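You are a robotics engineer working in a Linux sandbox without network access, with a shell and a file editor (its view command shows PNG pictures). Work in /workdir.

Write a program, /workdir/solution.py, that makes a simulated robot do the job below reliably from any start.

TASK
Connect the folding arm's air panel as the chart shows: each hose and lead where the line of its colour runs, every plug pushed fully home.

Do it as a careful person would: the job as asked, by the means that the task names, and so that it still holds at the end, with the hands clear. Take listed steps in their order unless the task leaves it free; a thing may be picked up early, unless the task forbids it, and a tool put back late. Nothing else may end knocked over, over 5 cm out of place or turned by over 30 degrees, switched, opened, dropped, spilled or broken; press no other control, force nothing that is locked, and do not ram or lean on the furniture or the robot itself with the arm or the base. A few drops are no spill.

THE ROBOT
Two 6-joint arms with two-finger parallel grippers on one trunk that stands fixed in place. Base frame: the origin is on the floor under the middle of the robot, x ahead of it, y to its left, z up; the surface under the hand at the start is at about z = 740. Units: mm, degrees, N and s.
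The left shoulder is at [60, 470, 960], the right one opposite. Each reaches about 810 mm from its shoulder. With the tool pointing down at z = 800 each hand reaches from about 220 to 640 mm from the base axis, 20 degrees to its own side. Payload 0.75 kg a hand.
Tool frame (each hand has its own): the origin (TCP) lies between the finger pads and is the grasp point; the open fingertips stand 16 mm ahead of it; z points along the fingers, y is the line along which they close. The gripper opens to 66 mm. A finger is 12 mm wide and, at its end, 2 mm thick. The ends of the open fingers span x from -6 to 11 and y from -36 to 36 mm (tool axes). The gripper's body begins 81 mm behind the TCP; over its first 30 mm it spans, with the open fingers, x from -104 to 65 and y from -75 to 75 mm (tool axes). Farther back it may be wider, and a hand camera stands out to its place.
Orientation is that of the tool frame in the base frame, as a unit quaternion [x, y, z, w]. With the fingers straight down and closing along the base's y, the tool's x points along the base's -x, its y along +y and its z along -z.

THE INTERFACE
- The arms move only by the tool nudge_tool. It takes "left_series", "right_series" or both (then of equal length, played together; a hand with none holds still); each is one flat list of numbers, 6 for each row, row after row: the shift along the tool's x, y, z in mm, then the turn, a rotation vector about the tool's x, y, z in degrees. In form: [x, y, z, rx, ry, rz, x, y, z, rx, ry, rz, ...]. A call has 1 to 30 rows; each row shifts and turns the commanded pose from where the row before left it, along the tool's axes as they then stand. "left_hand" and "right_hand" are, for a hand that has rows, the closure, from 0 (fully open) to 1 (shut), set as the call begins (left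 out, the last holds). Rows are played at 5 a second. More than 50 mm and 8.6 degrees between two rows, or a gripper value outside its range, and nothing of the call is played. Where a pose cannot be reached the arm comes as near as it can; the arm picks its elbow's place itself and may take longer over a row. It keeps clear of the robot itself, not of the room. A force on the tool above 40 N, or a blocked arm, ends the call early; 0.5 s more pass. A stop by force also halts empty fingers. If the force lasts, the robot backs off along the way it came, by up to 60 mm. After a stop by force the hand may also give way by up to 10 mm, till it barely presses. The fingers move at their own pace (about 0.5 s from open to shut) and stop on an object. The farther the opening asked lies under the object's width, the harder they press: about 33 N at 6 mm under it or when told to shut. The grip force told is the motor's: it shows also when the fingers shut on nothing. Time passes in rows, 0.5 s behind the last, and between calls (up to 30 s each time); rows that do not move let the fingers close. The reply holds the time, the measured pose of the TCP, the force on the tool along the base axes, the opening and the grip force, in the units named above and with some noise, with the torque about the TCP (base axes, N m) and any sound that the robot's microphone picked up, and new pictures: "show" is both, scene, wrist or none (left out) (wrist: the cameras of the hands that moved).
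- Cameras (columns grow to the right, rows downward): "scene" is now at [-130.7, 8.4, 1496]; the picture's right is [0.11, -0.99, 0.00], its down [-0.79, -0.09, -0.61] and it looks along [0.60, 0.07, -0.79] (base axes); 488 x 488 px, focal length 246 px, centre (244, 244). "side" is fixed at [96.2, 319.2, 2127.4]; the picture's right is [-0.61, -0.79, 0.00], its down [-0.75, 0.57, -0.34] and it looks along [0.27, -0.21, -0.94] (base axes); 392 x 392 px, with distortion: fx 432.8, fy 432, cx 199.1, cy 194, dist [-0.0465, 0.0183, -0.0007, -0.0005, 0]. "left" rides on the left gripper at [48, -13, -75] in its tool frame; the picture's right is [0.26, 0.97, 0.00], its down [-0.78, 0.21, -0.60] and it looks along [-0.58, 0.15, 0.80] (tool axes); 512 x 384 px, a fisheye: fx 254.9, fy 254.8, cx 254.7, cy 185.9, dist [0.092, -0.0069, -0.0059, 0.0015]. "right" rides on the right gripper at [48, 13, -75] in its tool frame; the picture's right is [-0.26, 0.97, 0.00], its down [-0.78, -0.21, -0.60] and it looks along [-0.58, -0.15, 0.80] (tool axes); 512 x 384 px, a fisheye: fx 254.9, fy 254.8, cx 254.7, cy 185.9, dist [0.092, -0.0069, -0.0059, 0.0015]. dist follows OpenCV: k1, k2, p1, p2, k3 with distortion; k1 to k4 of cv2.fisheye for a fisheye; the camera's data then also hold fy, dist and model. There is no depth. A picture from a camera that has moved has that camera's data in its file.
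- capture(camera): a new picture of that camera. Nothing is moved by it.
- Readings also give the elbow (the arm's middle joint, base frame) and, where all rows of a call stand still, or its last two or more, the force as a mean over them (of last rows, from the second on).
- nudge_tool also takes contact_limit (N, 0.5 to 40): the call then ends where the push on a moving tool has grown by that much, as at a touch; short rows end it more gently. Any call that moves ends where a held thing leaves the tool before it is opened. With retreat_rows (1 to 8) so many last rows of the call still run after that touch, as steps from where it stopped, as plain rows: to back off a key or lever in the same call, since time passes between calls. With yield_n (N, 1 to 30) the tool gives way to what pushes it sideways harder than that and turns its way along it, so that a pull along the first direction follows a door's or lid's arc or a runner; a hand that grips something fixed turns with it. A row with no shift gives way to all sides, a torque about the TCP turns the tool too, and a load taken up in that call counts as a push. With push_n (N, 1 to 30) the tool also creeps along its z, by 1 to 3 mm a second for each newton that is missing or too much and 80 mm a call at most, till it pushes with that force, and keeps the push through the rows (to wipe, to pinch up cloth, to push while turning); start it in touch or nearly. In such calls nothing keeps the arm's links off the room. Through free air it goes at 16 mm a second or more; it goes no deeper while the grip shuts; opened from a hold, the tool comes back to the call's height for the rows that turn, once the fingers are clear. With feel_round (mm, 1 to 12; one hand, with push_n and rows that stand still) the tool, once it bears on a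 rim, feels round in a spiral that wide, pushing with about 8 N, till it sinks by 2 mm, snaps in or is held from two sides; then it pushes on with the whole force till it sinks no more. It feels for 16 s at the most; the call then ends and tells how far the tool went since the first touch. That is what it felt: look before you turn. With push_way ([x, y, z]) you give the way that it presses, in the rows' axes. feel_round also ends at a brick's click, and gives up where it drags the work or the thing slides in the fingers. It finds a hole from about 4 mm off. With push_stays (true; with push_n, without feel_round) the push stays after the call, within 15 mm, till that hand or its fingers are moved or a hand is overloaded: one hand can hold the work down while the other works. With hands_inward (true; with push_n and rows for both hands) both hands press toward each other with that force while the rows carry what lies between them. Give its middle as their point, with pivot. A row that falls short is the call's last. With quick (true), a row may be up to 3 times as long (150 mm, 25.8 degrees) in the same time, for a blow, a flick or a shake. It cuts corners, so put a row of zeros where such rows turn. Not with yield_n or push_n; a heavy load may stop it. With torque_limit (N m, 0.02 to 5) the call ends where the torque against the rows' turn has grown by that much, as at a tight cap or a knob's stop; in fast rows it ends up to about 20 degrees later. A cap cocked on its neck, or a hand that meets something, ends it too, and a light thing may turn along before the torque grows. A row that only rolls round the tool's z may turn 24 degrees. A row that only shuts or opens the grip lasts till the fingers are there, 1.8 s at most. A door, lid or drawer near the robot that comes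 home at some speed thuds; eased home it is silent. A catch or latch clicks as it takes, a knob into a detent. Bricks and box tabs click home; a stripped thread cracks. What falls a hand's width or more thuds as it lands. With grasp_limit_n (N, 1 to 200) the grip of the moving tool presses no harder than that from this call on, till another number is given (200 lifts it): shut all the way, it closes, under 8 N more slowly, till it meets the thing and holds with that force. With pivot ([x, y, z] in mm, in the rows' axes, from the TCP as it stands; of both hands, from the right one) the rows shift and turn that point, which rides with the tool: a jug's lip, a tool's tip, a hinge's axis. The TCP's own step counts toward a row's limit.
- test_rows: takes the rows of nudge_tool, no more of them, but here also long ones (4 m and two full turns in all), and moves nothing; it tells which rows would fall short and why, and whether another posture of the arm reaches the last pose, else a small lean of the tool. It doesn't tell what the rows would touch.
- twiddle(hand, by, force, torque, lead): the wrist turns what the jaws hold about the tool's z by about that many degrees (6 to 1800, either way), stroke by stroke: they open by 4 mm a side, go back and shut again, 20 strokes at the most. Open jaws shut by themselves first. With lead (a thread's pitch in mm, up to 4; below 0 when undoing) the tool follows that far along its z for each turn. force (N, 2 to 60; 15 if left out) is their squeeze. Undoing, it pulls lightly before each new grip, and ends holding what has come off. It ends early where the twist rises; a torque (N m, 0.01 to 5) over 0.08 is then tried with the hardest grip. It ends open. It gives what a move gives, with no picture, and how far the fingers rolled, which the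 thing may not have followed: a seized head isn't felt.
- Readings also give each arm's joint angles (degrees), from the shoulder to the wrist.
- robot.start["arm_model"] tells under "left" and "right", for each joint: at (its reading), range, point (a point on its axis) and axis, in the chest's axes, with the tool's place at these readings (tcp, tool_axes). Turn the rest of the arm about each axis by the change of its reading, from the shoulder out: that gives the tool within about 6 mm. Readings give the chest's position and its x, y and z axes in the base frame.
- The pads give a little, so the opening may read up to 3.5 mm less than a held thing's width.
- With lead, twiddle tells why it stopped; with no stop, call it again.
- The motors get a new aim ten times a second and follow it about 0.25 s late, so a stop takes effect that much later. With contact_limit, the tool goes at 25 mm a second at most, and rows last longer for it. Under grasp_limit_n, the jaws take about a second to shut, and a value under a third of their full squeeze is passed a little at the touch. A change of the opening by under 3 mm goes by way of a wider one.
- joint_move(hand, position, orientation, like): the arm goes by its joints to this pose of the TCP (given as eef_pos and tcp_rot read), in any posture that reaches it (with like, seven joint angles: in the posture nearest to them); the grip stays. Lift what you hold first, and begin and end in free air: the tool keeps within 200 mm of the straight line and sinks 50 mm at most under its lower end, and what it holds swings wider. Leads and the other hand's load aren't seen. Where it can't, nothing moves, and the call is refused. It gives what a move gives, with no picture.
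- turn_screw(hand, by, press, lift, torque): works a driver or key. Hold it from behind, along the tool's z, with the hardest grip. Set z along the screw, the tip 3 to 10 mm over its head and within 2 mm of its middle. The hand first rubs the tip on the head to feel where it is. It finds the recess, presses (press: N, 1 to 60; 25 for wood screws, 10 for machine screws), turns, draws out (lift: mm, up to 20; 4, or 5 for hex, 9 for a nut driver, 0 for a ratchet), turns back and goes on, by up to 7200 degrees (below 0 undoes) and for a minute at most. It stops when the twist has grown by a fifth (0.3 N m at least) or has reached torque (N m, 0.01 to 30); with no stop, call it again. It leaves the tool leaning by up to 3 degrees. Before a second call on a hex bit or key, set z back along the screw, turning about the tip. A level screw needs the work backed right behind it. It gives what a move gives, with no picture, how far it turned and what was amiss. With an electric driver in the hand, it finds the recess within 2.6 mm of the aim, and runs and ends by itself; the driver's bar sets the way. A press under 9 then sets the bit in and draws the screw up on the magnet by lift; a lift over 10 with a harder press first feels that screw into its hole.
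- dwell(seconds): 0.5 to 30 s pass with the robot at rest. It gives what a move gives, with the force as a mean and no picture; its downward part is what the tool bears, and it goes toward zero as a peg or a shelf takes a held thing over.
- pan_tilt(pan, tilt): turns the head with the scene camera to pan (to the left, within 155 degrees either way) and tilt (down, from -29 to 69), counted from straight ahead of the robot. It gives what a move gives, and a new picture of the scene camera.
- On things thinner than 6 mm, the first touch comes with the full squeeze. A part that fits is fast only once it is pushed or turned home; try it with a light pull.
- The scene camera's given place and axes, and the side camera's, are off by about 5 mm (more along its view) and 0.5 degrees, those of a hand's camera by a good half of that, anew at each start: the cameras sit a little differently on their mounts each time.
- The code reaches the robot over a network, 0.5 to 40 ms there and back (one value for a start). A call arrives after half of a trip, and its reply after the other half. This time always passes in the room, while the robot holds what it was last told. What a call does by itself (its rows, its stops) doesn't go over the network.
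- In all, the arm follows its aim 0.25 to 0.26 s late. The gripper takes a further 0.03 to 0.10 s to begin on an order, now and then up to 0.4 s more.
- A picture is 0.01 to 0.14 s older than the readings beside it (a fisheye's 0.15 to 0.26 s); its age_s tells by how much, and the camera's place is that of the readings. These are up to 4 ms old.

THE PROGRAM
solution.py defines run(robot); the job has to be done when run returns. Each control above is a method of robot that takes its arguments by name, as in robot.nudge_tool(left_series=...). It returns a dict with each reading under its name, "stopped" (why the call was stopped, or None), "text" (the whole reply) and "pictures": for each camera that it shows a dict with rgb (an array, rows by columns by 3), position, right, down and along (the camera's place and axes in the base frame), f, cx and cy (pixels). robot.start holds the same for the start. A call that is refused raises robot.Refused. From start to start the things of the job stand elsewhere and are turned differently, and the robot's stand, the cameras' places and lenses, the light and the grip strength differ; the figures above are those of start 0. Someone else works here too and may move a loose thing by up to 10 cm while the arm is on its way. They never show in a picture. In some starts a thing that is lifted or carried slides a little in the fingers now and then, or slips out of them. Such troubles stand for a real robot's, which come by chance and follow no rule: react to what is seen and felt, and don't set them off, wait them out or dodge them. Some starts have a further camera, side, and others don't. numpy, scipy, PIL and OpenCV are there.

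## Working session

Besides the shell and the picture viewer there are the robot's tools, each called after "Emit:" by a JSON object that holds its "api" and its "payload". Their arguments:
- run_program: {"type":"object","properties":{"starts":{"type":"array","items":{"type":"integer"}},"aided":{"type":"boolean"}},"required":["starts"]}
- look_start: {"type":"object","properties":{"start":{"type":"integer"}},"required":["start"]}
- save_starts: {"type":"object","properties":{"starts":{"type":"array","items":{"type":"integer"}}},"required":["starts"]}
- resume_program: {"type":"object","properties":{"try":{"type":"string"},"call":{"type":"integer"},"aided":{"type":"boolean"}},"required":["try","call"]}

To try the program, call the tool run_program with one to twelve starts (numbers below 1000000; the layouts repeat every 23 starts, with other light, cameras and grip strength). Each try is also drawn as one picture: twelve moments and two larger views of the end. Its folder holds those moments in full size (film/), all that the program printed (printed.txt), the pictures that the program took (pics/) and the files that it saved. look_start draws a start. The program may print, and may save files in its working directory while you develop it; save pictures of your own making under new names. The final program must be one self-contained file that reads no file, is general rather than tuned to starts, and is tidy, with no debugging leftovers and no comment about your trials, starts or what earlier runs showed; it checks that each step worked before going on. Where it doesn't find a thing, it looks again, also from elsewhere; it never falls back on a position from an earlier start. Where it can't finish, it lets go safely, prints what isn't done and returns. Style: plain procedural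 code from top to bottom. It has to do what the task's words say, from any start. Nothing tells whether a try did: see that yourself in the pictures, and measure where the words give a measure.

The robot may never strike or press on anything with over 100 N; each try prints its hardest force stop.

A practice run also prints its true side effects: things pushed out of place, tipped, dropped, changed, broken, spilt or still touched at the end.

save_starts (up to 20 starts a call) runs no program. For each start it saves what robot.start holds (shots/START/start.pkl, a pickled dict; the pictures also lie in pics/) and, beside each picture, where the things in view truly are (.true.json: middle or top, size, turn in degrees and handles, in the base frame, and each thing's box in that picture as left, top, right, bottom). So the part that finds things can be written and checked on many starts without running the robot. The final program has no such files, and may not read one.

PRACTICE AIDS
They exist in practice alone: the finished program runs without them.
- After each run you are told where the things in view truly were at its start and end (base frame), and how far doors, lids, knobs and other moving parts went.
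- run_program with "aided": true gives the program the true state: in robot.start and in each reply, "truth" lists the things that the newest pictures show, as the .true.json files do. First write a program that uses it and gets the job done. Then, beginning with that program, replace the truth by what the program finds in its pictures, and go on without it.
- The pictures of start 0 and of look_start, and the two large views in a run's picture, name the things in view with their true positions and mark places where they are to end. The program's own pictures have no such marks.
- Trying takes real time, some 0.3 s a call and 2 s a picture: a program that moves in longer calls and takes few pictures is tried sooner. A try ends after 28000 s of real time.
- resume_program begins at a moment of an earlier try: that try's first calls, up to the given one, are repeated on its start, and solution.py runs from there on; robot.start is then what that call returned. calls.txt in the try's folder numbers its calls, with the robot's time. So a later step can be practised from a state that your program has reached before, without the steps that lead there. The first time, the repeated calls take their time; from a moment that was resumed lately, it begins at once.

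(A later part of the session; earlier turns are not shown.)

```bash
cd /workdir; cat src/50_room.py src/60_survey.py src/70_plan.py
```

```text
# ---------------------------------------------------------------- room to move
# Boxes on the table, in the panel's axes: from and to toward the back, from and to toward the left, top, and how
# far the front leans back for each mm of height.

PLATE = (-50, 175, -45, 322, 744, 0)
BLOCKS = [(-29, 22, -25, 305, 785, 0), (90, 153, -30, 305, 785, 0), (-18, 45, 265, 301, 800, 0)]
# Balls that fill the hand, in the tool's axes: x, y, z, radius. A finger's y counts from its pad.
FINGER = np.array([[0, 1, 10, 4], [0, 4, -6, 8], [0, 8, -25, 13], [0, 13, -50, 19], [0, 17, -72, 22]])
BODY = np.array([[0, -50, -105, 26], [0, 0, -105, 26], [0, 50, -105, 26], [48, -13, -92, 20], [48, 13, -92, 20],
                 [-50, 0, -125, 24], [-88, -10, -122, 22], [-88, 10, -122, 22], [0, 0, -150, 36], [0, 0, -200, 40]])


def distance_to(panel, boxes, points):
    back, left, z = np.moveaxis(in_panel(panel, points)[..., None], -2, 0)
    near, far, right_end, left_end, top, slope = np.array(boxes, float).T
    gaps = np.maximum(near + slope * (z - TABLE_Z) - back, back - far), np.maximum(right_end - left, left - left_end), z - top
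    return (np.sqrt(sum(gap.clip(0)**2 for gap in gaps)) + np.max(gaps, axis=0).clip(None, 0)).min(-1)


def standing(job):
    """The boxes of the panel's blocks, the chart and the plugs that are home."""
    return BLOCKS + job["chart"] + [(back - 8, back + 8, left - 8, left + 8, SOCKET_Z + BARREL + TAIL + 8, 0)
                                    for back, left in (SOCKETS[name] for name in job["home"])]


def clearance(job, place, axes, width):
    """The room left round the hand at tool poses: to the panel, its plugs, the table and what stands about it.
    The fingers' ends need less, so that their room counts threefold."""
    finger = FINGER + [0, width / 2, 0, 0]
    balls = np.vstack([finger, finger * [1, -1, 1, 1], BODY])
    points = place[..., None, :] + balls[:, :3] @ np.swapaxes(axes, -1, -2)
    x, _, z = np.moveaxis(points, -1, 0)
    things = distance_to(job["panel"], standing(job), points)
    table = np.where(balls[:, 2] < -80, z - TABLE_Z, np.inf)
    own_stand = np.hypot((x - 180).clip(0), (z - 835).clip(0))
    far_side = np.hypot((735 - x).clip(0), (z - 850).clip(0))
    room = np.min([things, table, own_stand, far_side], axis=0) - balls[:, 3]
    return np.min(room * np.where(balls[:, 2] > -30, 3, 1), axis=-1)


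def trouble(job, side, place, axes, width):
    """What speaks against coming down on tool poses from above: infinite where it can't be done."""
    cost = np.maximum(strain(inverse(side, place, axes)), strain(inverse(side, place + HOVER * UP, axes)))
    able = np.isfinite(cost)
    room = clearance(job, place[able], axes[able], width)
    cost[able] += np.where(room > -1, 8 * np.exp(-room / 7), np.inf)
    return cost


def way_to(job, side, goal, height):
    """Postures on the way to one: the wrist turns evenly and the tool keeps at a height."""
    q = joints(job, side)
    (p0, p1), _ = forward(side, np.array([q, goal]))
    count = int(max(length(p1 - p0) / 30, np.abs(goal - q).max() / 7)) + 2
    shares = np.linspace(0, 1, count + 1)[1:, None]
    bulge = np.minimum(5 * np.minimum(shares, 1 - shares), 1) * min(length(p1 - p0) / 100 + count / 20, 1)
    line = p0 + shares * (p1 - p0)
    line += bulge * (height - line[:, 2:]).clip(0) * UP
    best = -np.inf, None
    for detour in (0, 40, 80):
        path = q + shares * (goal - q)
        for _ in range(6):
            path = np.array([nudged(side, *pair, 3) for pair in zip(path, line + bulge * [-detour, 0, detour / 3])])
            path[:, 2] = np.maximum(path[:, 2], JOINT_RANGE[0, 2] - 3)
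        room = min(clearance(job, *forward(side, path), job[side]["width"]).min(), 15) - detour / 20
        best = max(best, (room, list(path)), key=lambda way: way[0])
    say_if(best[0] < 8, "  travel", side, goal.round(), count, "room %.0f" % best[0])
    return best[1]


def travel(job, side, goal, height):
    """Go to a posture. Where the hand is held up, it goes back and tries a higher way. Gives the last stop, or None."""
    for higher in (0, 70, 140):
        if not job[side]["sure"]:
            take_aim(job, side, joints(job, side))
        path = [joints(job, side)] + way_to(job, side, goal, height + higher)
        stop = follow(job, side, path[1:])
        if not stop:
            return None
        follow(job, side, path[np.argmin(length(np.array(path) - joints(job, side)))::-1])
        lift(job, side, 50)
    return stop


# ---------------------------------------------------------------- looking about

EYE, GAZE = np.array([48.0, 0, -75]), unit(np.array([-0.3, 0, 1]))
TABLE = level_grid(np.array([480.0, 0, TABLE_Z + 3]), 600, 5)[60:175]
ABOVE_CABLES = 980.0


def viewing(side, target, distance, off_heading, lean, roll):
    """Postures in which a hand's camera sees a place just above its fingers."""
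    heading = bearing(target - shoulder(side)) + SIGN[side] * off_heading
    axes = leaning(heading, lean) @ turn("z", SIGN[side] * roll)
    return inverse(side, target - axes @ (EYE + distance * GAZE), axes)


def use_arm(job, side):
    """Park the other arm, so that this one has the table to itself."""
    for other in SIGN:
        if other != side and np.abs(joints(job, other) - PARKED).max() > 8:
            park(job, other)


def swing_to(job, side, q):
    if not take_aim(job, side, q):
        travel(job, side, q, ABOVE_CABLES)


def park(job, side):
    travel(job, side, PARKED, ABOVE_CABLES)
    take_aim(job, side, PARKED)


def survey_panel(job, side):
    """Look at the sockets from postures that differ in each joint of the wrist. Gives the number of good views."""
    good = 0
    for look_from in ((240, 0, 15, 0), (240, -55, 40, 0), (240, 55, 45, 0), (230, 0, 20, 90), (230, 40, 40, 160),
                      (230, -35, 30, 130)):
        middle = on_panel(job["panel"], 50, 134)
        targets = middle + np.arange(20, 200, 20)[:, None] * unit((shoulder(side) - middle) * LEVEL)
        postures = [q for q in viewing(side, targets, *look_from) if q[2] > 50 and np.isfinite(strain(q))]
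        if postures:
            swing_to(job, side, postures[0])
            view = look(job, side)
            doubt = (12, 12, 6, 3, 3, 3) if job["sightings"] else (30, 30, 6, 3, 3, 6)
            rings = locate(view, job["panel"], SOCKETS, doubt)[1]
            if len(rings) >= 4:
                job["sightings"].append((view["taken"], rings))
                calibrate(job)
                good += 1
            say_if(len(rings) < 6, "survey", side, postures[0].round(), len(rings))
    swing_to(job, side, PARKED)
    return good


def find_panel(job):
    """Find the panel with the head, turning it if need be, and measure it with both hands."""
    for side in SIGN:
        swing_to(job, side, PARKED)
    for pan, tilt in ((0, 45), (15, 55), (-15, 35)):
        view = view_of(job["robot"].pan_tilt(pan=pan, tilt=tilt)["pictures"]["scene"])
        view["table"] = table_colour(view, job["left"]["table"])
        job["panel"], job["sightings"] = guess_panel(view), []
        if job["panel"] is not None and all(survey_panel(job, side) >= 3 for side in SIGN):
            return True
    return False


def loose_places(job, colour):
    """A test of where a loose plug may be seen: not through anything that stands there, nor before the like colour."""
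    solid = BLOCKS + job["chart"] + [(-50, 145, -30, 327, 815, 0)] * (colour == "black")

    def possible(points, eye):
        x, y, z = np.moveaxis(points, -1, 0)
        rays = unit(eye - points)
        sight_lines = points[..., None, :] + np.arange(0, 70, 12)[:, None] * rays[..., None, :]
        clear = distance_to(job["panel"], solid, sight_lines).min(-1) > -7
        for anchor in anchors(job, colour):
            clear &= (length(np.cross(anchor + BARREL / 2 * UP - eye, rays)) > 15) & (length(points - anchor) < 400)
        return clear & (x > 190) & (x < 790) & (np.abs(y) < 650) & (z > TABLE_Z - 8) & (z < 830)

    return possible


def note_cables(job, view):
    """Mark on a map of the table where cables lie, as far as the view shows it."""
    pixels = project(view, TABLE)
    seen = in_picture(view, pixels) & (length(TABLE - view["position"]) < 450)
    seen &= read(likeness(view, "black"), pixels) < 0.2
    for colour, marks in job["cables"].items():
        marks[seen] = read(likeness(view, colour), pixels)[seen] > 0.4


def look_down(job, target):
    """Take a picture of a place on the table with the arm that does so at most ease."""
    off_heading, lean = lattice([-40, -20, 0, 20, 40], [0, 15, 30, 45])
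    ways = []
    for side in SIGN:
        postures = viewing(side, target, 290, off_heading, lean, 0)
        cost = strain(postures) + (lean / 20)**2 + (off_heading / 30)**2 + length(target - shoulder(side)) / 100
        cost += 100 * (clearance(job, *forward(side, postures), 66) < 20)
        ways.append((cost.min(), side, postures[cost.argmin()]))
    cost, side, q = min(ways)
    if cost > 100:
        return None
    use_arm(job, side)
    job[side]["width"] = 66
    travel(job, side, q, ABOVE_CABLES)
    view = look(job, side)
    note_cables(job, view)
    return view


def measure_chart(job, views):
    """Boxes round the two halves of the chart, from where the views show paper behind the panel."""
    back, left = np.meshgrid(np.arange(190.0, 350, 4), np.arange(-200.0, 520, 10))
    paper = np.zeros(back.shape, bool)
    for view in views:
        light = np.log((read(view["image"], project(view, on_panel(job["panel"], back, left, TABLE_Z))) + 4) / view["table"])
        paper |= (light[..., 2] - light[..., 0] > 0.08) & (light[..., 2] > 0)
    paper = ndimage.binary_opening(paper, np.ones((3, 4)))
    feet, lefts = back[0, paper.argmax(1)][paper.any(1)], left[paper.any(1), 0]
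    if len(feet) > 15:
        at_foot = feet < np.percentile(feet, 25) + 35
        feet, lefts = feet[at_foot], lefts[at_foot]
        middle = (lefts[0] + lefts[-1]) / 2
        job["chart"] = [(np.median(feet[lefts < middle]), 500, middle - 220, middle, 1010, 0.45),
                        (np.median(feet[lefts >= middle]), 500, middle, middle + 220, 1010, 0.45)]
    say("chart", job["chart"], len(feet))


def search(job, colour, hint):
    """Look for the loose plugs of a colour from the hinted place outward, and give those of each view."""
    x, y = lattice([290, 420, 550, 660], np.arange(-420, 421, 210))
    targets = sorted(np.stack([x, y, TABLE_Z + 0 * x], -1), key=lambda target: length(target - hint))
    targets = [target for target in targets if all(length(target - anchor) < 300 for anchor in anchors(job, colour))]
    for target in [hint * LEVEL + TABLE_Z * UP] + targets:
        view = look_down(job, target)
        plugs = find_plugs(view, colour, loose_places(job, colour)) if view else []
        say("search", colour, target.round(), shown(plugs), tplugs(job["robot"], colour))
        yield plugs


# ---------------------------------------------------------------- planning
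# A grip is (about, bank, lean): the fingers lean toward the pin (about 0) or the cable (about 180) with the camera
# on top, and are banked about the plug's axis. Fingers that stand askew turn the plug their way as they shut.
# Only a plug held at a good lean toward its pin can be plugged in.

HOVER, GAP = 70.0, 8.0
LEANS = (45, 37, 29, 22, 5, -10)
GRIPS = [(about, bank, lean) for about in (0, 20, -20, 38, -38, 180, 145, -145) for bank in (0, 12, -12, 22, -22)
         for lean in LEANS if abs(bank) < 20 or about % 180 == 0]
LEANED = (0, 0, 47)
# The corner of the fingers that is lowest when they hold a plug upright.
FINGERTIP = np.array([11.0, 0, 16])
# The cost of plugging in above which a better grip is worth the trouble.
AWKWARD = 7.0


def way_up(axes):
    """The steepest direction in which open fingers come clear of what lies between them."""
    return unit(UP - axes[..., 2, 1:2] * axes[..., 1])


def grip_pose(plug, style):
    """The tool's pose for a grip: so far back that the face stands out, and so high that both fingers fit."""
    about, bank, lean = style
    axis, radius = plug["axis"], KIND[plug["colour"]]["radius"]
    axes = own_axes(axis) @ turn("x", bank) @ leaning(about, lean) @ turn("z", 180)
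    place = middle_of(plug) - 4.5 * (abs(about) < 90) * axis - (16 - radius) * axes[..., 2]
    return place + (radius + GAP) * np.sin(np.radians(abs(bank))) * way_up(axes), axes


def grip_width(colour, style):
    skew = np.radians(style[0])
    return 2 * (KIND[colour]["radius"] / abs(np.cos(skew)) + GAP) + 14 * abs(np.tan(skew))


def grip_cost(job, side, plugs, style):
    """What speaks against gripping plugs, given by arrays of poses, in a style."""
    about, bank, lean = style
    awkward = 8 * np.sin(np.radians(about))**2 + (bank / 6)**2 + 1.5 * (lean < 0)
    return trouble(job, side, *grip_pose(plugs, style), grip_width(plugs["colour"], style)) + awkward


def some(plugs, which):
    return dict(plugs, face=plugs["face"][which], axis=plugs["axis"][which])


def seen_from(place, axes, plug):
    return dict(plug, face=(plug["face"] - place) @ axes, axis=plug["axis"] @ axes)


def carried_by(place, axes, held):
    return dict(held, face=place + axes @ held["face"], axis=axes @ held["axis"])


def lies_low(plug):
    """Whether the fingers may go down on the table or the panel's plate beside a plug."""
    return middle_of(plug)[2] < TABLE_Z + KIND[plug["colour"]]["radius"] + 6


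def grip_angle(held):
    """The angle between a held plug and the fingers."""
    return np.degrees(np.arctan2(held["axis"][0], held["axis"][2]))


def lying_grip(held):
    """The grip in which a held plug lies flat, as nearly as the table lets the hand lean."""
    angle = grip_angle(held)
    return (0, 0, min(90 - angle, LEANED[2])) if angle > 0 else (180, 0, min(-90 - angle, LEANED[2]))


def upright_pose(held, face, heading):
    """Tool poses that stand a held plug upright with its face at a place."""
    axes = leaning(heading, grip_angle(held))
    return face - axes @ held["face"], axes


def anchors(job, colour):
    """The places of the sockets in which a cable is fast."""
    return [socket_place(job["panel"], name) for name in WIRING[colour] if name in job["home"]]


def best_heading(job, side, held, socket):
    """The cost and the heading of the best way to put a held plug into a socket. The hand keeps out of the cable's
    loop, and brings a first plug so that the cable bends toward the socket's open side."""
    headings, angle = np.arange(-180.0, 180.0, 4.0), grip_angle(held)
    target, fast = socket_place(job["panel"], socket), anchors(job, held["colour"])
    cost = trouble(job, side, *upright_pose(held, target, headings), 2 * KIND[held["colour"]]["radius"] + 10)
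    for anchor in fast:
        cost += 3 * (direction(headings) @ unit(target - anchor)).clip(0)**6
    best = np.argmin(cost + ((headings / 60)**2 if fast else ((headings - OPEN_SIDE[socket][1]) / 20)**2))
    fit = 15 < angle < 77 and (held["face"] - FINGERTIP) @ held["axis"] > 0
    return cost[best] + (((angle - 45) / 14)**2 if fit else np.inf), headings[best]


def usual_hold(colour, lean):
    """The pose in the hand of a plug that was gripped at a lean."""
    sample = {"colour": colour, "face": np.zeros(3), "axis": direction(0.0)}
    return seen_from(*grip_pose(sample, (0, 0, lean)), sample)


def free_places(job, plug):
    """Poses on the table that a plug's cable lets it take, the cost of each, and how far each turns the plug
    from pointing away from its anchor."""
    colour = plug["colour"]
    anchor = (anchors(job, colour) + [plug["face"] - 150 * plug["axis"]])[0]
    x, y, heading = lattice(np.arange(250, 680, 20), np.arange(-460, 461, 20), np.arange(0, 360, 15))
    middles, axes = np.stack([x, y, TABLE_Z + KIND[colour]["radius"] + 0 * x], -1), direction(heading)
    away = (middles - anchor) * LEVEL
    turned = np.degrees(np.arccos(np.clip(np.sum(unit(away) * axes, -1), -1, 1)))
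    cable = length(away) + turned / 2 - np.clip(length((middle_of(plug) - anchor) * LEVEL), 170, 210)
    fit = np.nonzero(cable < 90)[0]
    room = np.min([distance_to(job["panel"], [PLATE] + job["chart"], middles[fit] + k * axes[fit])
                   for k in (-45, 0, 25)], axis=0)
    fit, room = fit[room > 15], room[room > 15]
    others = sum(marks for name, marks in job["cables"].items() if name != colour)
    crowd = ndimage.gaussian_filter(np.float32(others), 4)[tuple(np.int32((middles[fit] - TABLE[0, 0])[:, :2].T / 5))]
    cost = (4 * np.exp(-(room - 15) / 15) + np.exp(cable[fit] / 35) + 60 * crowd
            + length(middles[fit] - middle_of(plug)) / 120)
    return some({"colour": colour, "face": middles + BARREL / 2 * axes, "axis": axes}, fit), cost, turned[fit]


def plan_for(job, plug, socket):
    """The cheapest plan for a plug: the arm, its grip and the way. That is straight to the socket, by a place where
    the fingers lean over, or to a place where the plug is left for another grip."""
    takings = {(side, style): grip_cost(job, side, some(plug, None), style)[0] for side in SIGN for style in GRIPS}
    for place, side, style in job["failures"]:
        takings[side, style] += 7 * (length(place - middle_of(plug)) < 20)
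    endings = {(side, lean): best_heading(job, side, usual_hold(plug["colour"], lean), socket)[0]
               for side in SIGN for lean in LEANS}
    plans = [(cost + endings[side, style[2]], side, style, "straight", None)
             for (side, style), cost in takings.items() if abs(style[0]) < 90]
    if min(plans)[0] > AWKWARD:
        places, costs, turned = free_places(job, plug)
        natural, retaking = turned < 20, np.full(len(costs), np.inf)
        retaking[natural] = np.min([endings[side, 37] + grip_cost(job, side, some(places, natural), (0, 0, lean))
                                    for side in SIGN for lean in (22, 5)], axis=0)
        for side in SIGN:
            leaning_over = costs + grip_cost(job, side, places, LEANED) + min(endings[side, 29], endings[side, 45] + 3)
            for way, about, totals in (("lean", 0, leaning_over + turned / 90 + 3), ("leave", 0, costs + 2 * retaking + 16),
                                       ("leave", 180, costs + 2 * retaking + 16)):
                best = np.argsort(totals)[:200]
                for lean in LEANS * (len(best) > 0):
                    taking, style = min((takings[side, style], style) for style in GRIPS
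                                        if style[2] == lean and (abs(style[0]) < 90) == (about == 0))
                    cost = totals[best] + grip_cost(job, side, some(places, best), (about, 0, lean))
                    plans.append((cost.min() + taking, side, style, way, some(places, best[cost.argmin()])))
    return dict(zip(("cost", "side", "style", "way", "via"), min(plans, key=lambda plan: plan[0])), plug=plug, socket=socket)


def resting_place(job, side, held, near):
    """A free place on the table, near another, at which the hand can lay down a plug and lean over."""
    places, costs, turned = free_places(job, near)
    costs += turned / 30 + grip_cost(job, side, places, lying_grip(held)).clip(0, 900)
    costs += grip_cost(job, side, places, LEANED).clip(0, 30) * (grip_angle(held) > 0)
    return some(places, costs.argmin())
```

```bash
cd /workdir; cat src/80_handle.py src/90_job.py; cat dev/rec.py
```

```text
# ---------------------------------------------------------------- handling

ABOVE_PLUGS, HANGING = 870.0, 1000.0
# Where a socket's hole is felt for, from where it is seen: along the hand's heading and across it.
SEEKING = [(0, 0), (2.5, 0), (-2.5, 0), (0, 2.5), (0, -2.5), (5, 0), (-5, 0)]


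def holds(job, side, colour):
    return -3.5 < opening(job, side) - 2 * KIND[colour]["radius"] < 1.5


def between_fingers(job, side, plug):
    held = seen_from(*tool(job, side), plug)
    axis = unit(held["axis"] * [1, 0, 1])
    return dict(held, face=middle_of(held) * [1, 0, 1] + BARREL / 2 * axis, axis=axis)


def refit_held(job, side, view, held):
    """The pose of a plug in the fingers, as the picture shows it."""
    (place, axes), colour = tool(job, side), held["colour"]
    view = dict(view, position=(view["position"] - place) @ axes, axes=axes.T @ view["axes"])
    rough = refit_plug(view, held, turn("y", grip_angle(held)), np.array([3, 2, 8]), np.array([3, 3, 1]))
    middle, fits = middle_of(rough), []
    for start in turn("y", np.arange(-18, 19, 6)) @ rough["axis"]:
        fits.append(fit_plug(view, colour, middle + BARREL / 2 * start, start,
                             lambda face, axis: np.r_[(axis - start) / 0.08, (face - BARREL / 2 * axis - middle) / 3]))
    best = max(fits, key=lambda fit: fit["share"] - 0.006 * abs(grip_angle(fit) - grip_angle(held)))
    axis = unit(best["axis"] * [1, 0, 1])
    say("  held", inhand(best), "s%.2f" % best["share"], "o%.1f" % opening(job, side), talpha(job, side, colour))
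    if best["share"] < 0.35:
        return dict(held, share=best["share"])
    return dict(best, axis=axis, face=best["face"] + KIND[colour]["pin"] * (best["axis"] - axis))


def let_go(job, side, width, back=25):
    """Open the fingers, draw them back along their length and go up."""
    grip(job, side, width)
    place, axes = tool(job, side)
    slide(job, side, place - back * axes[:, 2] + 10 * UP, axes, step=12)
    lift(job, side, 55)


def take(job, side, held):
    """Shut the fingers on a plug that lies between them and lift it. Gives its pose in the hand, or None."""
    colour = held["colour"]
    grip(job, side, 0, grasp_limit_n=200)
    if holds(job, side, colour):
        lift(job, side, 50)
        if holds(job, side, colour):
            return refit_held(job, side, look(job, side), held)
    say("  missed", opening(job, side), tplugs(job["robot"], colour))
    let_go(job, side, 2 * (KIND[colour]["radius"] + GAP))
    return None


def hover(job, side, plug, style):
    """Bring the open hand over a plug. Gives the plug as it is seen from there, or None."""
    use_arm(job, side)
    place, axes = grip_pose(plug, style)
    job[side]["width"] = 56
    if travel(job, side, inverse(side, place + HOVER * way_up(axes), axes), ABOVE_CABLES - 60):
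        return None
    possible = loose_places(job, plug["colour"])
    near = find_plugs(look(job, side), plug["colour"],
                      lambda points, eye: possible(points, eye) & (length(points - middle_of(plug)) < 28))
    say(" near", shown(near), tplugs(job["robot"], plug["colour"]))
    return near[0] if near else None


def pick(job, side, plug, style):
    """From above a plug, grip it and lift it. Gives its pose in the hand, or None."""
    job[side]["width"] = grip_width(plug["colour"], style)
    place, axes = grip_pose(plug, style)
    settle(job, side, place + 22 * way_up(axes), axes, 2.5)
    view = look(job, side)
    plug = grounded(refit_plug(view, plug, own_axes(plug["axis"]), np.array([6, 6, 4]), np.array([1, 6, 12])), view["position"])
    say(" over", shown([plug]))
    if plug["share"] < 0.3:
        lift(job, side, HOVER)
        return None
    place, axes = grip_pose(plug, style)
    slide(job, side, place + 6 * way_up(axes), axes, learn=True)
    slide(job, side, place, axes, step=4, push=4 * lies_low(plug))
    bear_down(job, side, min(job["reading"][side + "_contact_force"][2], 3))
    say(" down", (tool(job, side)[0] - place) @ own_axes(plug["axis"]), force(job, side))
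    return take(job, side, between_fingers(job, side, plug))


def set_down(job, side, held, there):
    """Bring a held plug down on the table. Tells whether it is still held."""
    axes = grip_pose(there, lying_grip(held))[1]
    place = middle_of(there) - axes @ middle_of(held)
    stop = travel(job, side, inverse(side, place + 50 * UP, axes), ABOVE_PLUGS - 20)
    if not stop and holds(job, side, held["colour"]):
        slide(job, side, place + 8 * UP, axes, learn=True)
        slide(job, side, place, axes, step=4, push=3)
    say(" set down", tool(job, side)[0] - place, force(job, side), tplugs(job["robot"], held["colour"]))
    return not stop and holds(job, side, held["colour"])


def flat_in_fingers(job, side, held):
    """The pose of a held plug that has sunk flat on the table."""
    plug = carried_by(*tool(job, side), held)
    return dict(plug, face=plug["face"] * LEVEL + middle_of(plug)[2] * UP, axis=unit(plug["axis"] * LEVEL))


def lean_over(job, side, held, socket):
    """Let a plug on the table turn in the loosened fingers while they lean over, and lift it again. If that isn't
    enough for the socket, it is gripped anew. Gives its pose in the hand, or None."""
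    grip(job, side, 0, grasp_limit_n=2)
    plug = flat_in_fingers(job, side, held)
    leans = np.linspace(lying_grip(held)[2], LEANED[2], 7)[1:]
    follow(job, side, [inverse(side, *grip_pose(plug, (0, 0, lean))) for lean in leans], push=3)
    view = look(job, side)
    held = max((refit_held(job, side, view, guess) for guess in (between_fingers(job, side, plug), held)),
               key=lambda fit: fit["share"])
    if holds(job, side, held["colour"]) and best_heading(job, side, held, socket)[0] > AWKWARD:
        plug = flat_in_fingers(job, side, held)
        job[side]["width"] = 2 * KIND[held["colour"]]["radius"] + 3
        slide(job, side, *grip_pose(plug, LEANED), push=3)
        say(" caged", force(job, side))
        held = between_fingers(job, side, plug)
    return take(job, side, held)


def socket_as_seen(job, view, socket, otherwise):
    """Where a socket lies for the arm that took a picture, whatever error that arm has left."""
    free = [name for name in SOCKETS if name not in job["home"]]
    better, rings = locate(view, job["panel"], free, (3, 3, 1.5, 0.7, 0.7, 0.7))
    place = view["position"] + view["axes"] @ better["axes"].T @ (socket_place(job["panel"], socket) - better["position"])
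    say("  socket", place - socket_place(job["panel"], socket), len(rings), socket in rings)
    return place if socket in rings or len(rings) >= 3 else otherwise


def press(job, side, sound="snap", rim=np.inf):
    """Push harder and harder till a plug snaps home, or pull till it pops out, unless the tool stays above a rim.
    Tells whether that sound came."""
    for force in (9, 13, 16, 19, 22, 25, 28, 31, 33):
        stop = bear_down(job, side, force if sound == "snap" else -force)
        say("   push", force, "%.1f" % (tool(job, side)[0][2] - min(rim, 800)), job["reading"][side + "_contact_force"], job["heard"][-12:])
        if stop or sound in job["heard"] or (force > 14 and tool(job, side)[0][2] > rim):
            break
    bear_down(job, side, 0)
    return sound in job["heard"]


def push_home(job, side, held, target, heading):
    """Lower an upright plug on to a place and press it in. Tells whether it snapped."""
    pin = KIND[held["colour"]]["pin"]
    place, axes = upright_pose(held, target + pin * UP, heading)
    job["heard"] = ""
    for height in (10, 6, 3):
        slide(job, side, place + height * UP, axes, learn=True)
    say("  dab", (tool(job, side)[0] - place) @ turn("z", heading))
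    return not slide(job, side, place - 2 * UP, axes, step=3) and press(job, side, rim=place[2] - 0.35 * pin)


def open_place(job, socket, distance):
    """A place on the free side of a socket; it changes a little with each plug that was trailed there."""
    heading = OPEN_SIDE[socket][0] + (0.0, 20.0, -20.0)[job["trailed"].count(socket) % 3]
    return (socket_place(job["panel"], socket) + distance * direction(heading)) * LEVEL


def trail(job, side, held, socket):
    """Lift a first plug till its cable hangs free, and lay the other end down on the socket's open side."""
    place = open_place(job, socket, 230)
    job["hints"][held["colour"]] = open_place(job, socket, 170)
    job["trailed"].append(socket)
    headings = np.arange(-180.0, 180.0, 6.0)
    high, low = (inverse(side, *upright_pose(held, place + z * UP, headings)) for z in (HANGING, ABOVE_PLUGS + 10))
    best = np.argmin(strain(high).clip(0, 99) + strain(low).clip(0, 99) + ((headings - OPEN_SIDE[socket][1]) / 20)**2)
    say(" trail", place, headings[best], strain(high[best]), strain(low[best]))
    stop = travel(job, side, high[best], HANGING)
    job["reading"] = job["robot"].dwell(seconds=1.5)
    return stop or slide(job, side, *forward(side, low[best]), step=22)


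def plug_in(job, side, held, socket):
    """Carry a held plug to a socket and push it home. Gives whether it is home and its last pose in the hand."""
    colour, target = held["colour"], socket_place(job["panel"], socket)
    pin = KIND[colour]["pin"]
    cost, heading = best_heading(job, side, held, socket)
    say(" plug in", socket, side, "cost %.1f" % cost, heading)
    if not np.isfinite(cost):
        return False, held
    stop = None if anchors(job, colour) else trail(job, side, held, socket)
    stop = stop or travel(job, side, inverse(side, *upright_pose(held, target + (pin + 42) * UP, heading)), ABOVE_PLUGS)
    for tries, off in enumerate([None] + SEEKING):
        if stop or not holds(job, side, colour):
            break
        view = look(job, side)
        held, target = refit_held(job, side, view, held), socket_as_seen(job, view, socket, target)
        if (tries > 1 and held["share"] < 0.35) or not np.isfinite(best_heading(job, side, held, socket)[0]):
            break
        if off and push_home(job, side, held, target + turn("z", heading)[:, :2] @ off, heading):
            let_go(job, side, 2 * KIND[colour]["radius"] + 12, 120)
            return True, held
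        if off:
            lift(job, side, max(target[2] + pin + 6 - carried_by(*tool(job, side), held)["face"][2], 0))
        slide(job, side, *upright_pose(held, target + (pin + 15) * UP, heading), learn=True)
    lift(job, side, 50)
    return False, held


def grip_standing(job, colour, socket):
    """Grip the plug that may stand in a socket, and note whether there is one. Gives the arm and the plug's pose in
    its hand, which is None if it wasn't gripped."""
    held, face = usual_hold(colour, 45), socket_place(job["panel"], socket)
    without = dict(job, home=job["home"] - {socket})
    cost, heading, side = min(best_heading(without, side, held, socket) + (side,) for side in SIGN)
    say(" STANDING", colour, socket, side, heading, "%.1f" % cost, tplugs(job["robot"], colour))
    place, axes = upright_pose(held, face + 3 * UP, heading)
    use_arm(job, side)
    job[side]["width"] = width = 2 * (KIND[colour]["radius"] + GAP)
    if not np.isfinite(cost) or travel(job, side, inverse(side, place - 90 * axes[:, 2] + 20 * UP, axes), ABOVE_CABLES):
        return side, None
    if not shows_bare(job, look(job, side), socket):
        slide(job, side, place - 25 * axes[:, 2], axes, learn=True)
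        settle(job, side, place, axes, 2)
        grip(job, side, 0, grasp_limit_n=200)
        say("  gripped", opening(job, side), force(job, side))
        if holds(job, side, colour):
            job.update(home=job["home"] | {socket}, heard="")
            return side, between_fingers(job, side, {"colour": colour, "face": face, "axis": -UP})
    job["home"].discard(socket)
    let_go(job, side, width, 90)
    return side, None


# ---------------------------------------------------------------- the job

def new_job(robot):
    job = {"robot": robot, "reading": robot.start, "home": set(), "hints": {}, "failures": [], "trailed": [],
           "heard": "", "popped": False, "chart": [(200, 500, -150, 450, 1010, 0.45)],
           "cables": {colour: np.zeros(TABLE.shape[:2]) for colour in WIRING if colour != "black"}}
    for side in SIGN:
        job[side] = {"aim": read_joints(robot.start, side), "sure": False, "width": 66, "learnt": np.zeros((2, 6)),
                     "offset": np.zeros(6), "mount": np.zeros(6), "table": np.array([190.0, 175.0, 150.0])}
    return job


def survey_table(job):
    """Note where the chart stands and where the cables and their plugs lie."""
    places = ((210, 0), (110, -170), (-90, -130), (-130, 140), (-70, 400), (110, 440), (210, 290))
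    views = [look_down(job, on_panel(job["panel"], back, left, TABLE_Z)) for back, left in places]
    say("cal", job["panel"], *[job[side][k] for side in SIGN for k in ("offset", "mount")])
    measure_chart(job, [view for view in (views[0], views[-1]) if view])
    for colour in WIRING:
        plugs = [plug for view in views if view for plug in find_plugs(view, colour, loose_places(job, colour))]
        if plugs:
            job["hints"][colour] = np.median([middle_of(plug) for plug in plugs], axis=0)
        say("table", shown(plugs))


def bends_wrong(plug, other, socket):
    """Whether a first plug, rolled upright, would have the other on the side away from its socket's open side."""
    open_side, heading = OPEN_SIDE[socket]
    return np.cross(plug["axis"], other["face"] - plug["face"])[2] * (open_side - heading) > 0


def next_move(job, colour):
    """The plan for the loose plug of a colour that is best taken next, or None."""
    free = [name for name in WIRING[colour] if name not in job["home"]]
    plans = []
    for looks, plugs in enumerate(search(job, colour, job["hints"].get(colour, socket_place(job["panel"], free[0])))):
        known = [plan["plug"] for plan in plans]
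        plans += [plan_for(job, plug, free[0]) for plug in plugs[:2]
                  if all(length(middle_of(plug) - middle_of(other)) > 25 for other in known)]
        able = [plan for plan in plans if plan["cost"] < 60]
        if able and (len(plans) >= len(free) or looks >= 2):
            return min(able, key=lambda plan: plan["cost"] + 14 * (len(free) - 1) * any(
                bends_wrong(plan["plug"], other["plug"], free[0]) for other in plans))
    return None


def fetch(job, plan):
    """Pick up a plug, planning anew if it looks different from near by. Gives the plan and the held plug or None."""
    for _ in range(2):
        say("PLAN", shown([plan["plug"]]), plan["socket"], "%.1f" % plan["cost"], plan["side"], plan["style"], plan["way"], plan["via"] and shown([plan["via"]]), "t", job["reading"]["t"])
        plug = hover(job, plan["side"], plan["plug"], plan["style"])
        if plug is None:
            break
        able = np.isfinite(grip_cost(job, plan["side"], some(plug, None), plan["style"])[0])
        if able and plug["axis"] @ plan["plug"]["axis"] > 0.9:
            return plan, pick(job, plan["side"], plug, plan["style"])
        anew = plan_for(job, plug, plan["socket"])
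        if not np.isfinite(anew["cost"]):
            break
        plan = anew
    return plan, None


def press_in(job, colour, socket):
    """Press home a plug that may have been left standing in a socket."""
    side, held = grip_standing(job, colour, socket)
    if held:
        press(job, side)
        let_go(job, side, 2 * KIND[colour]["radius"] + 12, 120)


def lay_down(job, side, held, there):
    job["hints"][held["colour"]] = middle_of(there)
    set_down(job, side, held, there)
    let_go(job, side, 40)


def deliver(job, side, held, socket, near):
    """Plug in a held plug, or else lay it down on the table near a place."""
    home, held = plug_in(job, side, held, socket)
    if home:
        job["home"].add(socket)
    elif holds(job, side, held["colour"]):
        lay_down(job, side, held, resting_place(job, side, held, near))
    else:
        press_in(job, held["colour"], socket)


def make_move(job, plan):
    """Take a plug and bring it on as planned."""
    plan, held = fetch(job, plan)
    side, plug, socket, via = plan["side"], plan["plug"], plan["socket"], plan["via"]
    job["hints"][plug["colour"]] = middle_of(plug)
    if held and plan["way"] == "leave":
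        held = lay_down(job, side, held, via)
    elif held and (via or best_heading(job, side, held, socket)[0] > plan["cost"] + AWKWARD):
        via = via or resting_place(job, side, held, plug)
        job["hints"][plug["colour"]] = middle_of(via)
        held = set_down(job, side, held, via) and lean_over(job, side, held, socket)
    if held:
        deliver(job, side, held, socket, plug)
    if socket not in job["home"]:
        job["failures"].append((middle_of(plug), side, plan["style"]))


def redo(job, colour):
    """Pull out a cable's one plug and trail the cable anew, to bring its other end to where it can be taken."""
    socket, = job["home"] & set(WIRING[colour])
    side, held = grip_standing(job, colour, socket)
    popped = job["popped"]
    if held and press(job, side, "pop"):
        say("REDO", colour, socket, job["heard"][-20:], opening(job, side))
        job.update(home=job["home"] - {socket}, popped=popped)
        lift(job, side, 50)
        deliver(job, side, held, socket, {"colour": colour, "face": open_place(job, socket, 170), "axis": direction(0.0)})
    elif held:
        press(job, side)
        let_go(job, side, 2 * KIND[colour]["radius"] + 12, 120)


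def connect(job, colour):
    """Plug in both ends of one cable. Where the second can't be had, or fails time and again, the first is redone."""
    for again in range(3):
        if again and len(anchors(job, colour)) == 1:
            redo(job, colour)
        for _ in range(5):
            plan = len(anchors(job, colour)) < 2 and next_move(job, colour)
            if not plan:
                break
            make_move(job, plan)


def check_panel(job):
    """Look at the sockets from both sides. If a plug was heard to pop out and none is missing, press them all in."""
    views = [look_down(job, on_panel(job["panel"], 60, left)) for left in (40, 240)]
    bare = {name for name in job["home"] for view in views if view and shows_bare(job, view, name)}
    say("CHECK", bare, job["popped"])
    for colour, sockets in WIRING.items():
        for socket in job["home"] & set(sockets) if job["popped"] and not bare else ():
            press_in(job, colour, socket)
    job.update(home=job["home"] - bare, popped=False)


def missing(job):
    return [f"the {colour} plug in {name}" for colour in WIRING for name in WIRING[colour] if name not in job["home"]]


def run(robot):
    job = new_job(robot)
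    if not find_panel(job):
        print("Not done: the panel wasn't found, so nothing is connected.")
        return
    survey_table(job)
    for _ in range(2):
        for colour in WIRING:
            connect(job, colour)
        check_panel(job)
        if not missing(job):
            break
    for side in SIGN:
        park(job, side)
    print("Not done: " + ", ".join(missing(job)) + "." if missing(job) else "All ten plugs are home.")


import pickle, time, copy, glob, traceback
np.set_printoptions(precision=1, suppress=True, linewidth=200)
LOG=[]; STATES={}; JOB=[None]; SAID=None
def snap():
    if JOB[0] is not None:
        j={k:v for k,v in JOB[0].items() if k not in ('robot','reading','sightings','cables')}
        STATES[len(LOG)-1]=dict(copy.deepcopy(j),cables={k:np.packbits(v>0) for k,v in JOB[0]['cables'].items()})
class Rec:
    def __init__(s, robot):
        s.r=robot; s.start=robot.start; s.Refused=robot.Refused; s.truth=robot.start.get('truth')
        LOG.append(('start',{},robot.start))
    def __getattr__(s,name):
        def f(**kw):
            snap()
            out=getattr(s.r,name)(**kw)
            o=dict(out)
            if o.get('pictures'): o['pictures']={c:dict(p,rgb=None,png=cv2.imencode('.png',p['rgb'])[1]) for c,p in o['pictures'].items()}
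            LOG.append((name,kw,o))
            if out.get('truth'): s.truth=out['truth']
            extra=[k for k in out if k not in KNOWN and 'mean force' not in k and 'joints allow' not in k]
            if out['stopped'] or extra: note('   [%d]'%(len(LOG)-1),str(out['stopped']).split('hand):')[-1][:70],{k[-22:]:out[k] for k in extra})
            return out
        return f
KNOWN=['stops so far','stopped','text','t','chest position','chest axes','head pan, tilt','truth','pictures','taken','arm_model']+[s+k for s in ('left_','right_') for k in ('eef_pos','tcp_rot','contact_force','torque','opening','grasp_force','joint angles','elbow')]
def save():
    snap(); pickle.dump(LOG,open('log.pkl','wb')); pickle.dump(STATES,open('states.pkl','wb'))
def unpack(s):
    s=dict(s); s['cables']={k:np.unpackbits(v)[:TABLE[...,0].size].reshape(TABLE.shape[:2]).astype(float) for k,v in s['cables'].items()}; s['sightings']=[]; s['home']=set(s['home']); s.setdefault('trailed',[]); s.setdefault('popped',False); return s
def restore(job,run,call):
    S=pickle.load(open('/workdir/runs/%s/states.pkl'%run,'rb')); off=int(open('/workdir/runs/%s/calls.txt'%run).read().split('\n')[-2].split()[0])-max(S)
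    job.update(unpack(S[call-off]))
    for side in SIGN: job[side].update(aim=S[call-off-1][side]['aim'],width=S[call-off-1][side]['width'])
def note(*a): print(*a,file=SAID,flush=True)
def say(*a): note(len(LOG)-1,*a)
def say_if(c,*a):
    if c: say(*a)
def tplugs(rb,col): return ' '.join('T%d,%d,%d/%d'%(*t['centre'],t['tilt']) for t in rb.truth or [] if t['name'].startswith(col) and 'plug' in t['name'])
def shown(plugs): return ' '.join('%s%.1f,%.1f,%.1f h%.0f r%.0f s%.2f'%(p['colour'][:3],*(p['face']-12*p['axis']),bearing(p['axis']),rise_of(p['axis']),p.get('share',0)) for p in plugs)
def force(job,side):
    r=job['reading']; return 'F%s'%np.array(r.get(side+'_mean force',r[side+'_contact_force'])).round()
_run,_new_job=run,new_job
def new_job(robot):
    JOB[0]=_new_job(robot); return JOB[0]
RESUME=None
def run(robot):
    global SAID
    SAID=open('said.txt','w'); rb=Rec(robot); t0=time.time()
    try:
        if RESUME: job=new_job(rb); restore(job,*RESUME[:2]); RESUME[2](job)
        else: _run(rb)
    finally:
        save(); print('real',round(time.time()-t0),'sim',JOB[0]['reading']['t'],JOB[0]['reading'].get('stops so far'))
def inhand(h):
    p=unit(h['axis']*[1,0,1]); return 'along %.1f perp %.1f y %.1f a %.1f'%(h['face']@p,h['face']@np.cross([0,1,0],p),h['face'][1],np.degrees(np.arctan2(p[0],p[2])))
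def talpha(job,side,col):
    pl,ax=tool(job,side); T=[t for t in job['robot'].truth or [] if t['name'].startswith(col) and 'plug' in t['name'] and length(np.array(t['centre'])-pl)<35]
    if not T: return ''
    t=T[0]; al=np.arange(10,150,0.5); tl=np.degrees(np.arccos(-(np.stack([np.sin(np.radians(al)),0*al,np.cos(np.radians(al))],-1)@ax.T)[:,2]))
    return 'T%d,%d,%d/%d'%(*t['centre'],t['tilt'])+(' Ta%.0f'%al[np.abs(tl-t['tilt']).argmin()] if t['tilt']>30 else '')
```

```bash
cd /workdir/dev; cat x2.py; cat ed.py; cat r.sh w.sh q.sh; ./r.sh 021
```

```text
def exp(job):
    global trail,let_go
    trail=let_go=lambda *a:None
    side='left'; col='red'; socket='DOWN'; job['home'].discard(socket)
    held=between_fingers(job,side,{"colour":col,"face":socket_place(job['panel'],socket),"axis":-UP})
    for name,vec,radial in (('twist',[0,0,8],0),('hold',[0,0,0],0),('rock',[0,3,0],0),('roll',[3,0,0],0),('twist+r',[0,0,8],7),('twist',[0,0,12],0),('rock',[0,5,0],0),('hold+r',[0,0,0],7)):
        job['heard']=''; z0=tool(job,side)[0][2]
        for f in (-10,-15,-16): 
            lack=f*UP-radial*unit((shoulder(side)-tool(job,side)[0])*LEVEL)-job['reading'][side+'_contact_force']
            send(job,side,[job[side]['aim']-np.degrees(slopes_of(side,joints(job,side))@lack)/1000/STIFFNESS])
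        q=joints(job,side); p,r=tool(job,side); face=carried_by(p,r,held)['face']; aim=job[side]['aim']
        ds=[inverse(side,face+spin(k*np.array(vec,float))@(p-face),spin(k*np.array(vec,float))@r)-q for k in (1,-1)]
        log=[]
        for k in range(6):
            if 'pop' in job['heard']: break
            stop=send(job,side,[aim+ds[0],aim+ds[1],aim]); log.append('%.1f/%.0f'%(tool(job,side)[0][2]-z0,job['reading'][side+'_contact_force'][2])+('!' if stop else ''))
            if stop: break
        say('PULL',name,vec,'pop' in job['heard'],log,'lead %.0f'%(forward(side,aim)[0]-p)[2])
        if 'pop' in job['heard']: lift(job,side,30); home,held=plug_in(job,side,held,socket); say('PULL again',home,inhand(held))
        else: bear_down(job,side,0); press(job,side)
RESUME=('021_start15',342,exp)
import glob
def rep(old,new,count=1):
    hits=[f for f in sorted(glob.glob('/workdir/src/*.py')) if old in open(f).read()]
    assert len(hits)>=1,('not found',old[:60])
    n=sum(open(f).read().count(old) for f in hits)
    assert count==0 or n==count,(n,old[:60])
    for f in hits: s=open(f).read(); open(f,'w').write(s.replace(old,new))
def fn(name,new):
    "replace a whole top-level function"
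    import re
    for f in sorted(glob.glob('/workdir/src/*.py')):
        s=open(f).read(); m=re.search(r'^def %s\(.*?(?=\n\n\n|\n*\Z)'%name,s,re.S|re.M)
        if m:
            s=s[:m.start()]+new.strip('\n')+s[m.end():] if new else s[:m.start()]+s[m.end():].lstrip('\n')
            open(f,'w').write(s); return
    raise Exception(name)
#!/bin/bash
# r.sh run: one-line summaries
for d in $(ls -d /workdir/runs/$1_start* | sort -t t -k3 -n); do f=$d/said.txt; echo "== $(basename $d) $(head -1 $d/printed.txt | cut -c1-90)"
awk '/ PLAN /{ for(i=3;i<=NF;i++) if($i ~ /^[A-Z]+$/ && $(i+2) ~ /left|right/){ w=""; if($0~/ lean /) w="n"; if($0~/ leave /) w="v"; printf " %s:%.0f%s",$i,$(i+1),w; break}} / near  /{printf "(unseen)"} / missed /{printf "(miss)"} / dab /{printf "."} /REDO/{printf " REDO"} /STANDING/{printf " stand"} /limit|blocked/{printf "!"} /left the tool/{printf "(slip)"} /pop.}/{printf "(pop)"} /CHECK/{printf " CHECK%s",($3=="set()"?"":$3)} END{print ""}' $f; done
#!/bin/bash
# w.sh run 'regex for first line' count [skip regex]
/workdir/dev/q.sh $1 0 99999 200 | grep -vE "${4:-socket|settle|push|search}" | grep -m1 -A$3 -E "$2" | sed -E 's/ T[0-9]+,-?[0-9]+,(79[5-9]|800)\/[0-4]( |$)/ /g; s/ None t.*//; s/\{.d in row.*//; s/\{. in row.*//' | cut -c1-125
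#!/bin/bash
# q.sh run from to : compact log (empty searches collapsed)
d=$(ls -d /workdir/runs/$1|head -1); f=$d/said.txt; [ -f $f ] || f=$d/printed.txt
awk -v a=${2:-0} -v b=${3:-99999} '{n=$1; gsub(/[\[\]]/,"",n); if(n+0>0) cur=n+0; if(cur>=a&&cur<=b) print}' $f | grep -vE 'search [a-z]+ \[[^]]*\]  ?(T.*)?$' | sed -e "s/' since the first touch'/went/; s/, 'd in row.*//; s/it sank and bears again.*commanded pos/SANK/; s/  */ /g" | cut -c1-${4:-150}
== 021_start2 All ten plugs are home.
 SW:4. HOME:16. B:2. UP:25. DOWN:3. A:5. COIL:2. ARM:2 ARM:11 ARM:3. OUT:1. P:3. CHECK
== 021_start5 All ten plugs are home.
 SW:14 SW:21. HOME:36v HOME:10. B:2. UP:5. DOWN:3. A:10. COIL:3. ARM:4... OUT:1. P:4. CHECK
== 021_start6 All ten plugs are home.
 SW:4. HOME:27. B:2. UP:10. DOWN:3. A:12!(pop). COIL:3 COIL:2. ARM:2 ARM:9 ARM:2 ARM:8. OUT:2. P:3. CHECK{'DOWN'} DOWN:11. CHECK
== 021_start7 All ten plugs are home.
 SW:4. HOME:16. B:2. UP:17. DOWN:3. A:3. COIL:2. ARM:2... OUT:1. P:3. CHECK
== 021_start8 All ten plugs are home.
 SW:3. HOME:14 HOME:17. B:2.. UP:12 UP:3. DOWN:3. A:4. COIL:4. ARM:3. OUT:2. P:3. CHECK
== 021_start10 All ten plugs are home.
 SW:7. HOME:16. B:3. UP:17n UP:22n UP:17n UP:21n UP:17n UP:5. DOWN:3. A:3... COIL:2. ARM:4. OUT:1!. P:12. CHECK
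== 021_start15 Not done: the red plug in A.
 SW:5. HOME:38v HOME:26n HOME:9 HOME:10 HOME:3 HOME:15 HOME:3 stand(pop) REDO. HOME:38v HOME:28n HOME:3 HOME:17 HOME:2 HOME:13 HOME:3 HOME:21n. B:2. UP:6. DOWN:13. stand! A:20n(unseen) A:19(unseen) A:13(unseen) A:14(unseen) A:20n A:26n(unseen) stand! REDO. COIL:3. ARM:2. OUT:2. P:4. CHECK stand! stand! CHECK
== 021_start17 All ten plugs are home.
 SW:8. HOME:30n HOME:7. B:2. UP:25. DOWN:3. A:9. COIL:2. ARM:2. OUT:2 OUT:1(slip) stand OUT:1. P:2. CHECK
== 021_start20 All ten plugs are home.
 SW:4. HOME:10. B:4. UP:18. DOWN:3. A:4. COIL:6. ARM:4... OUT:2. P:10 P:11. CHECK
== 021_start22 All ten plugs are home.
 SW:8. HOME:34v HOME:20n. B:2. UP:18 UP:19n....... UP:5. DOWN:4. A:10. COIL:13. ARM:2. OUT:2. P:22n(unseen) P:10. CHECK
```

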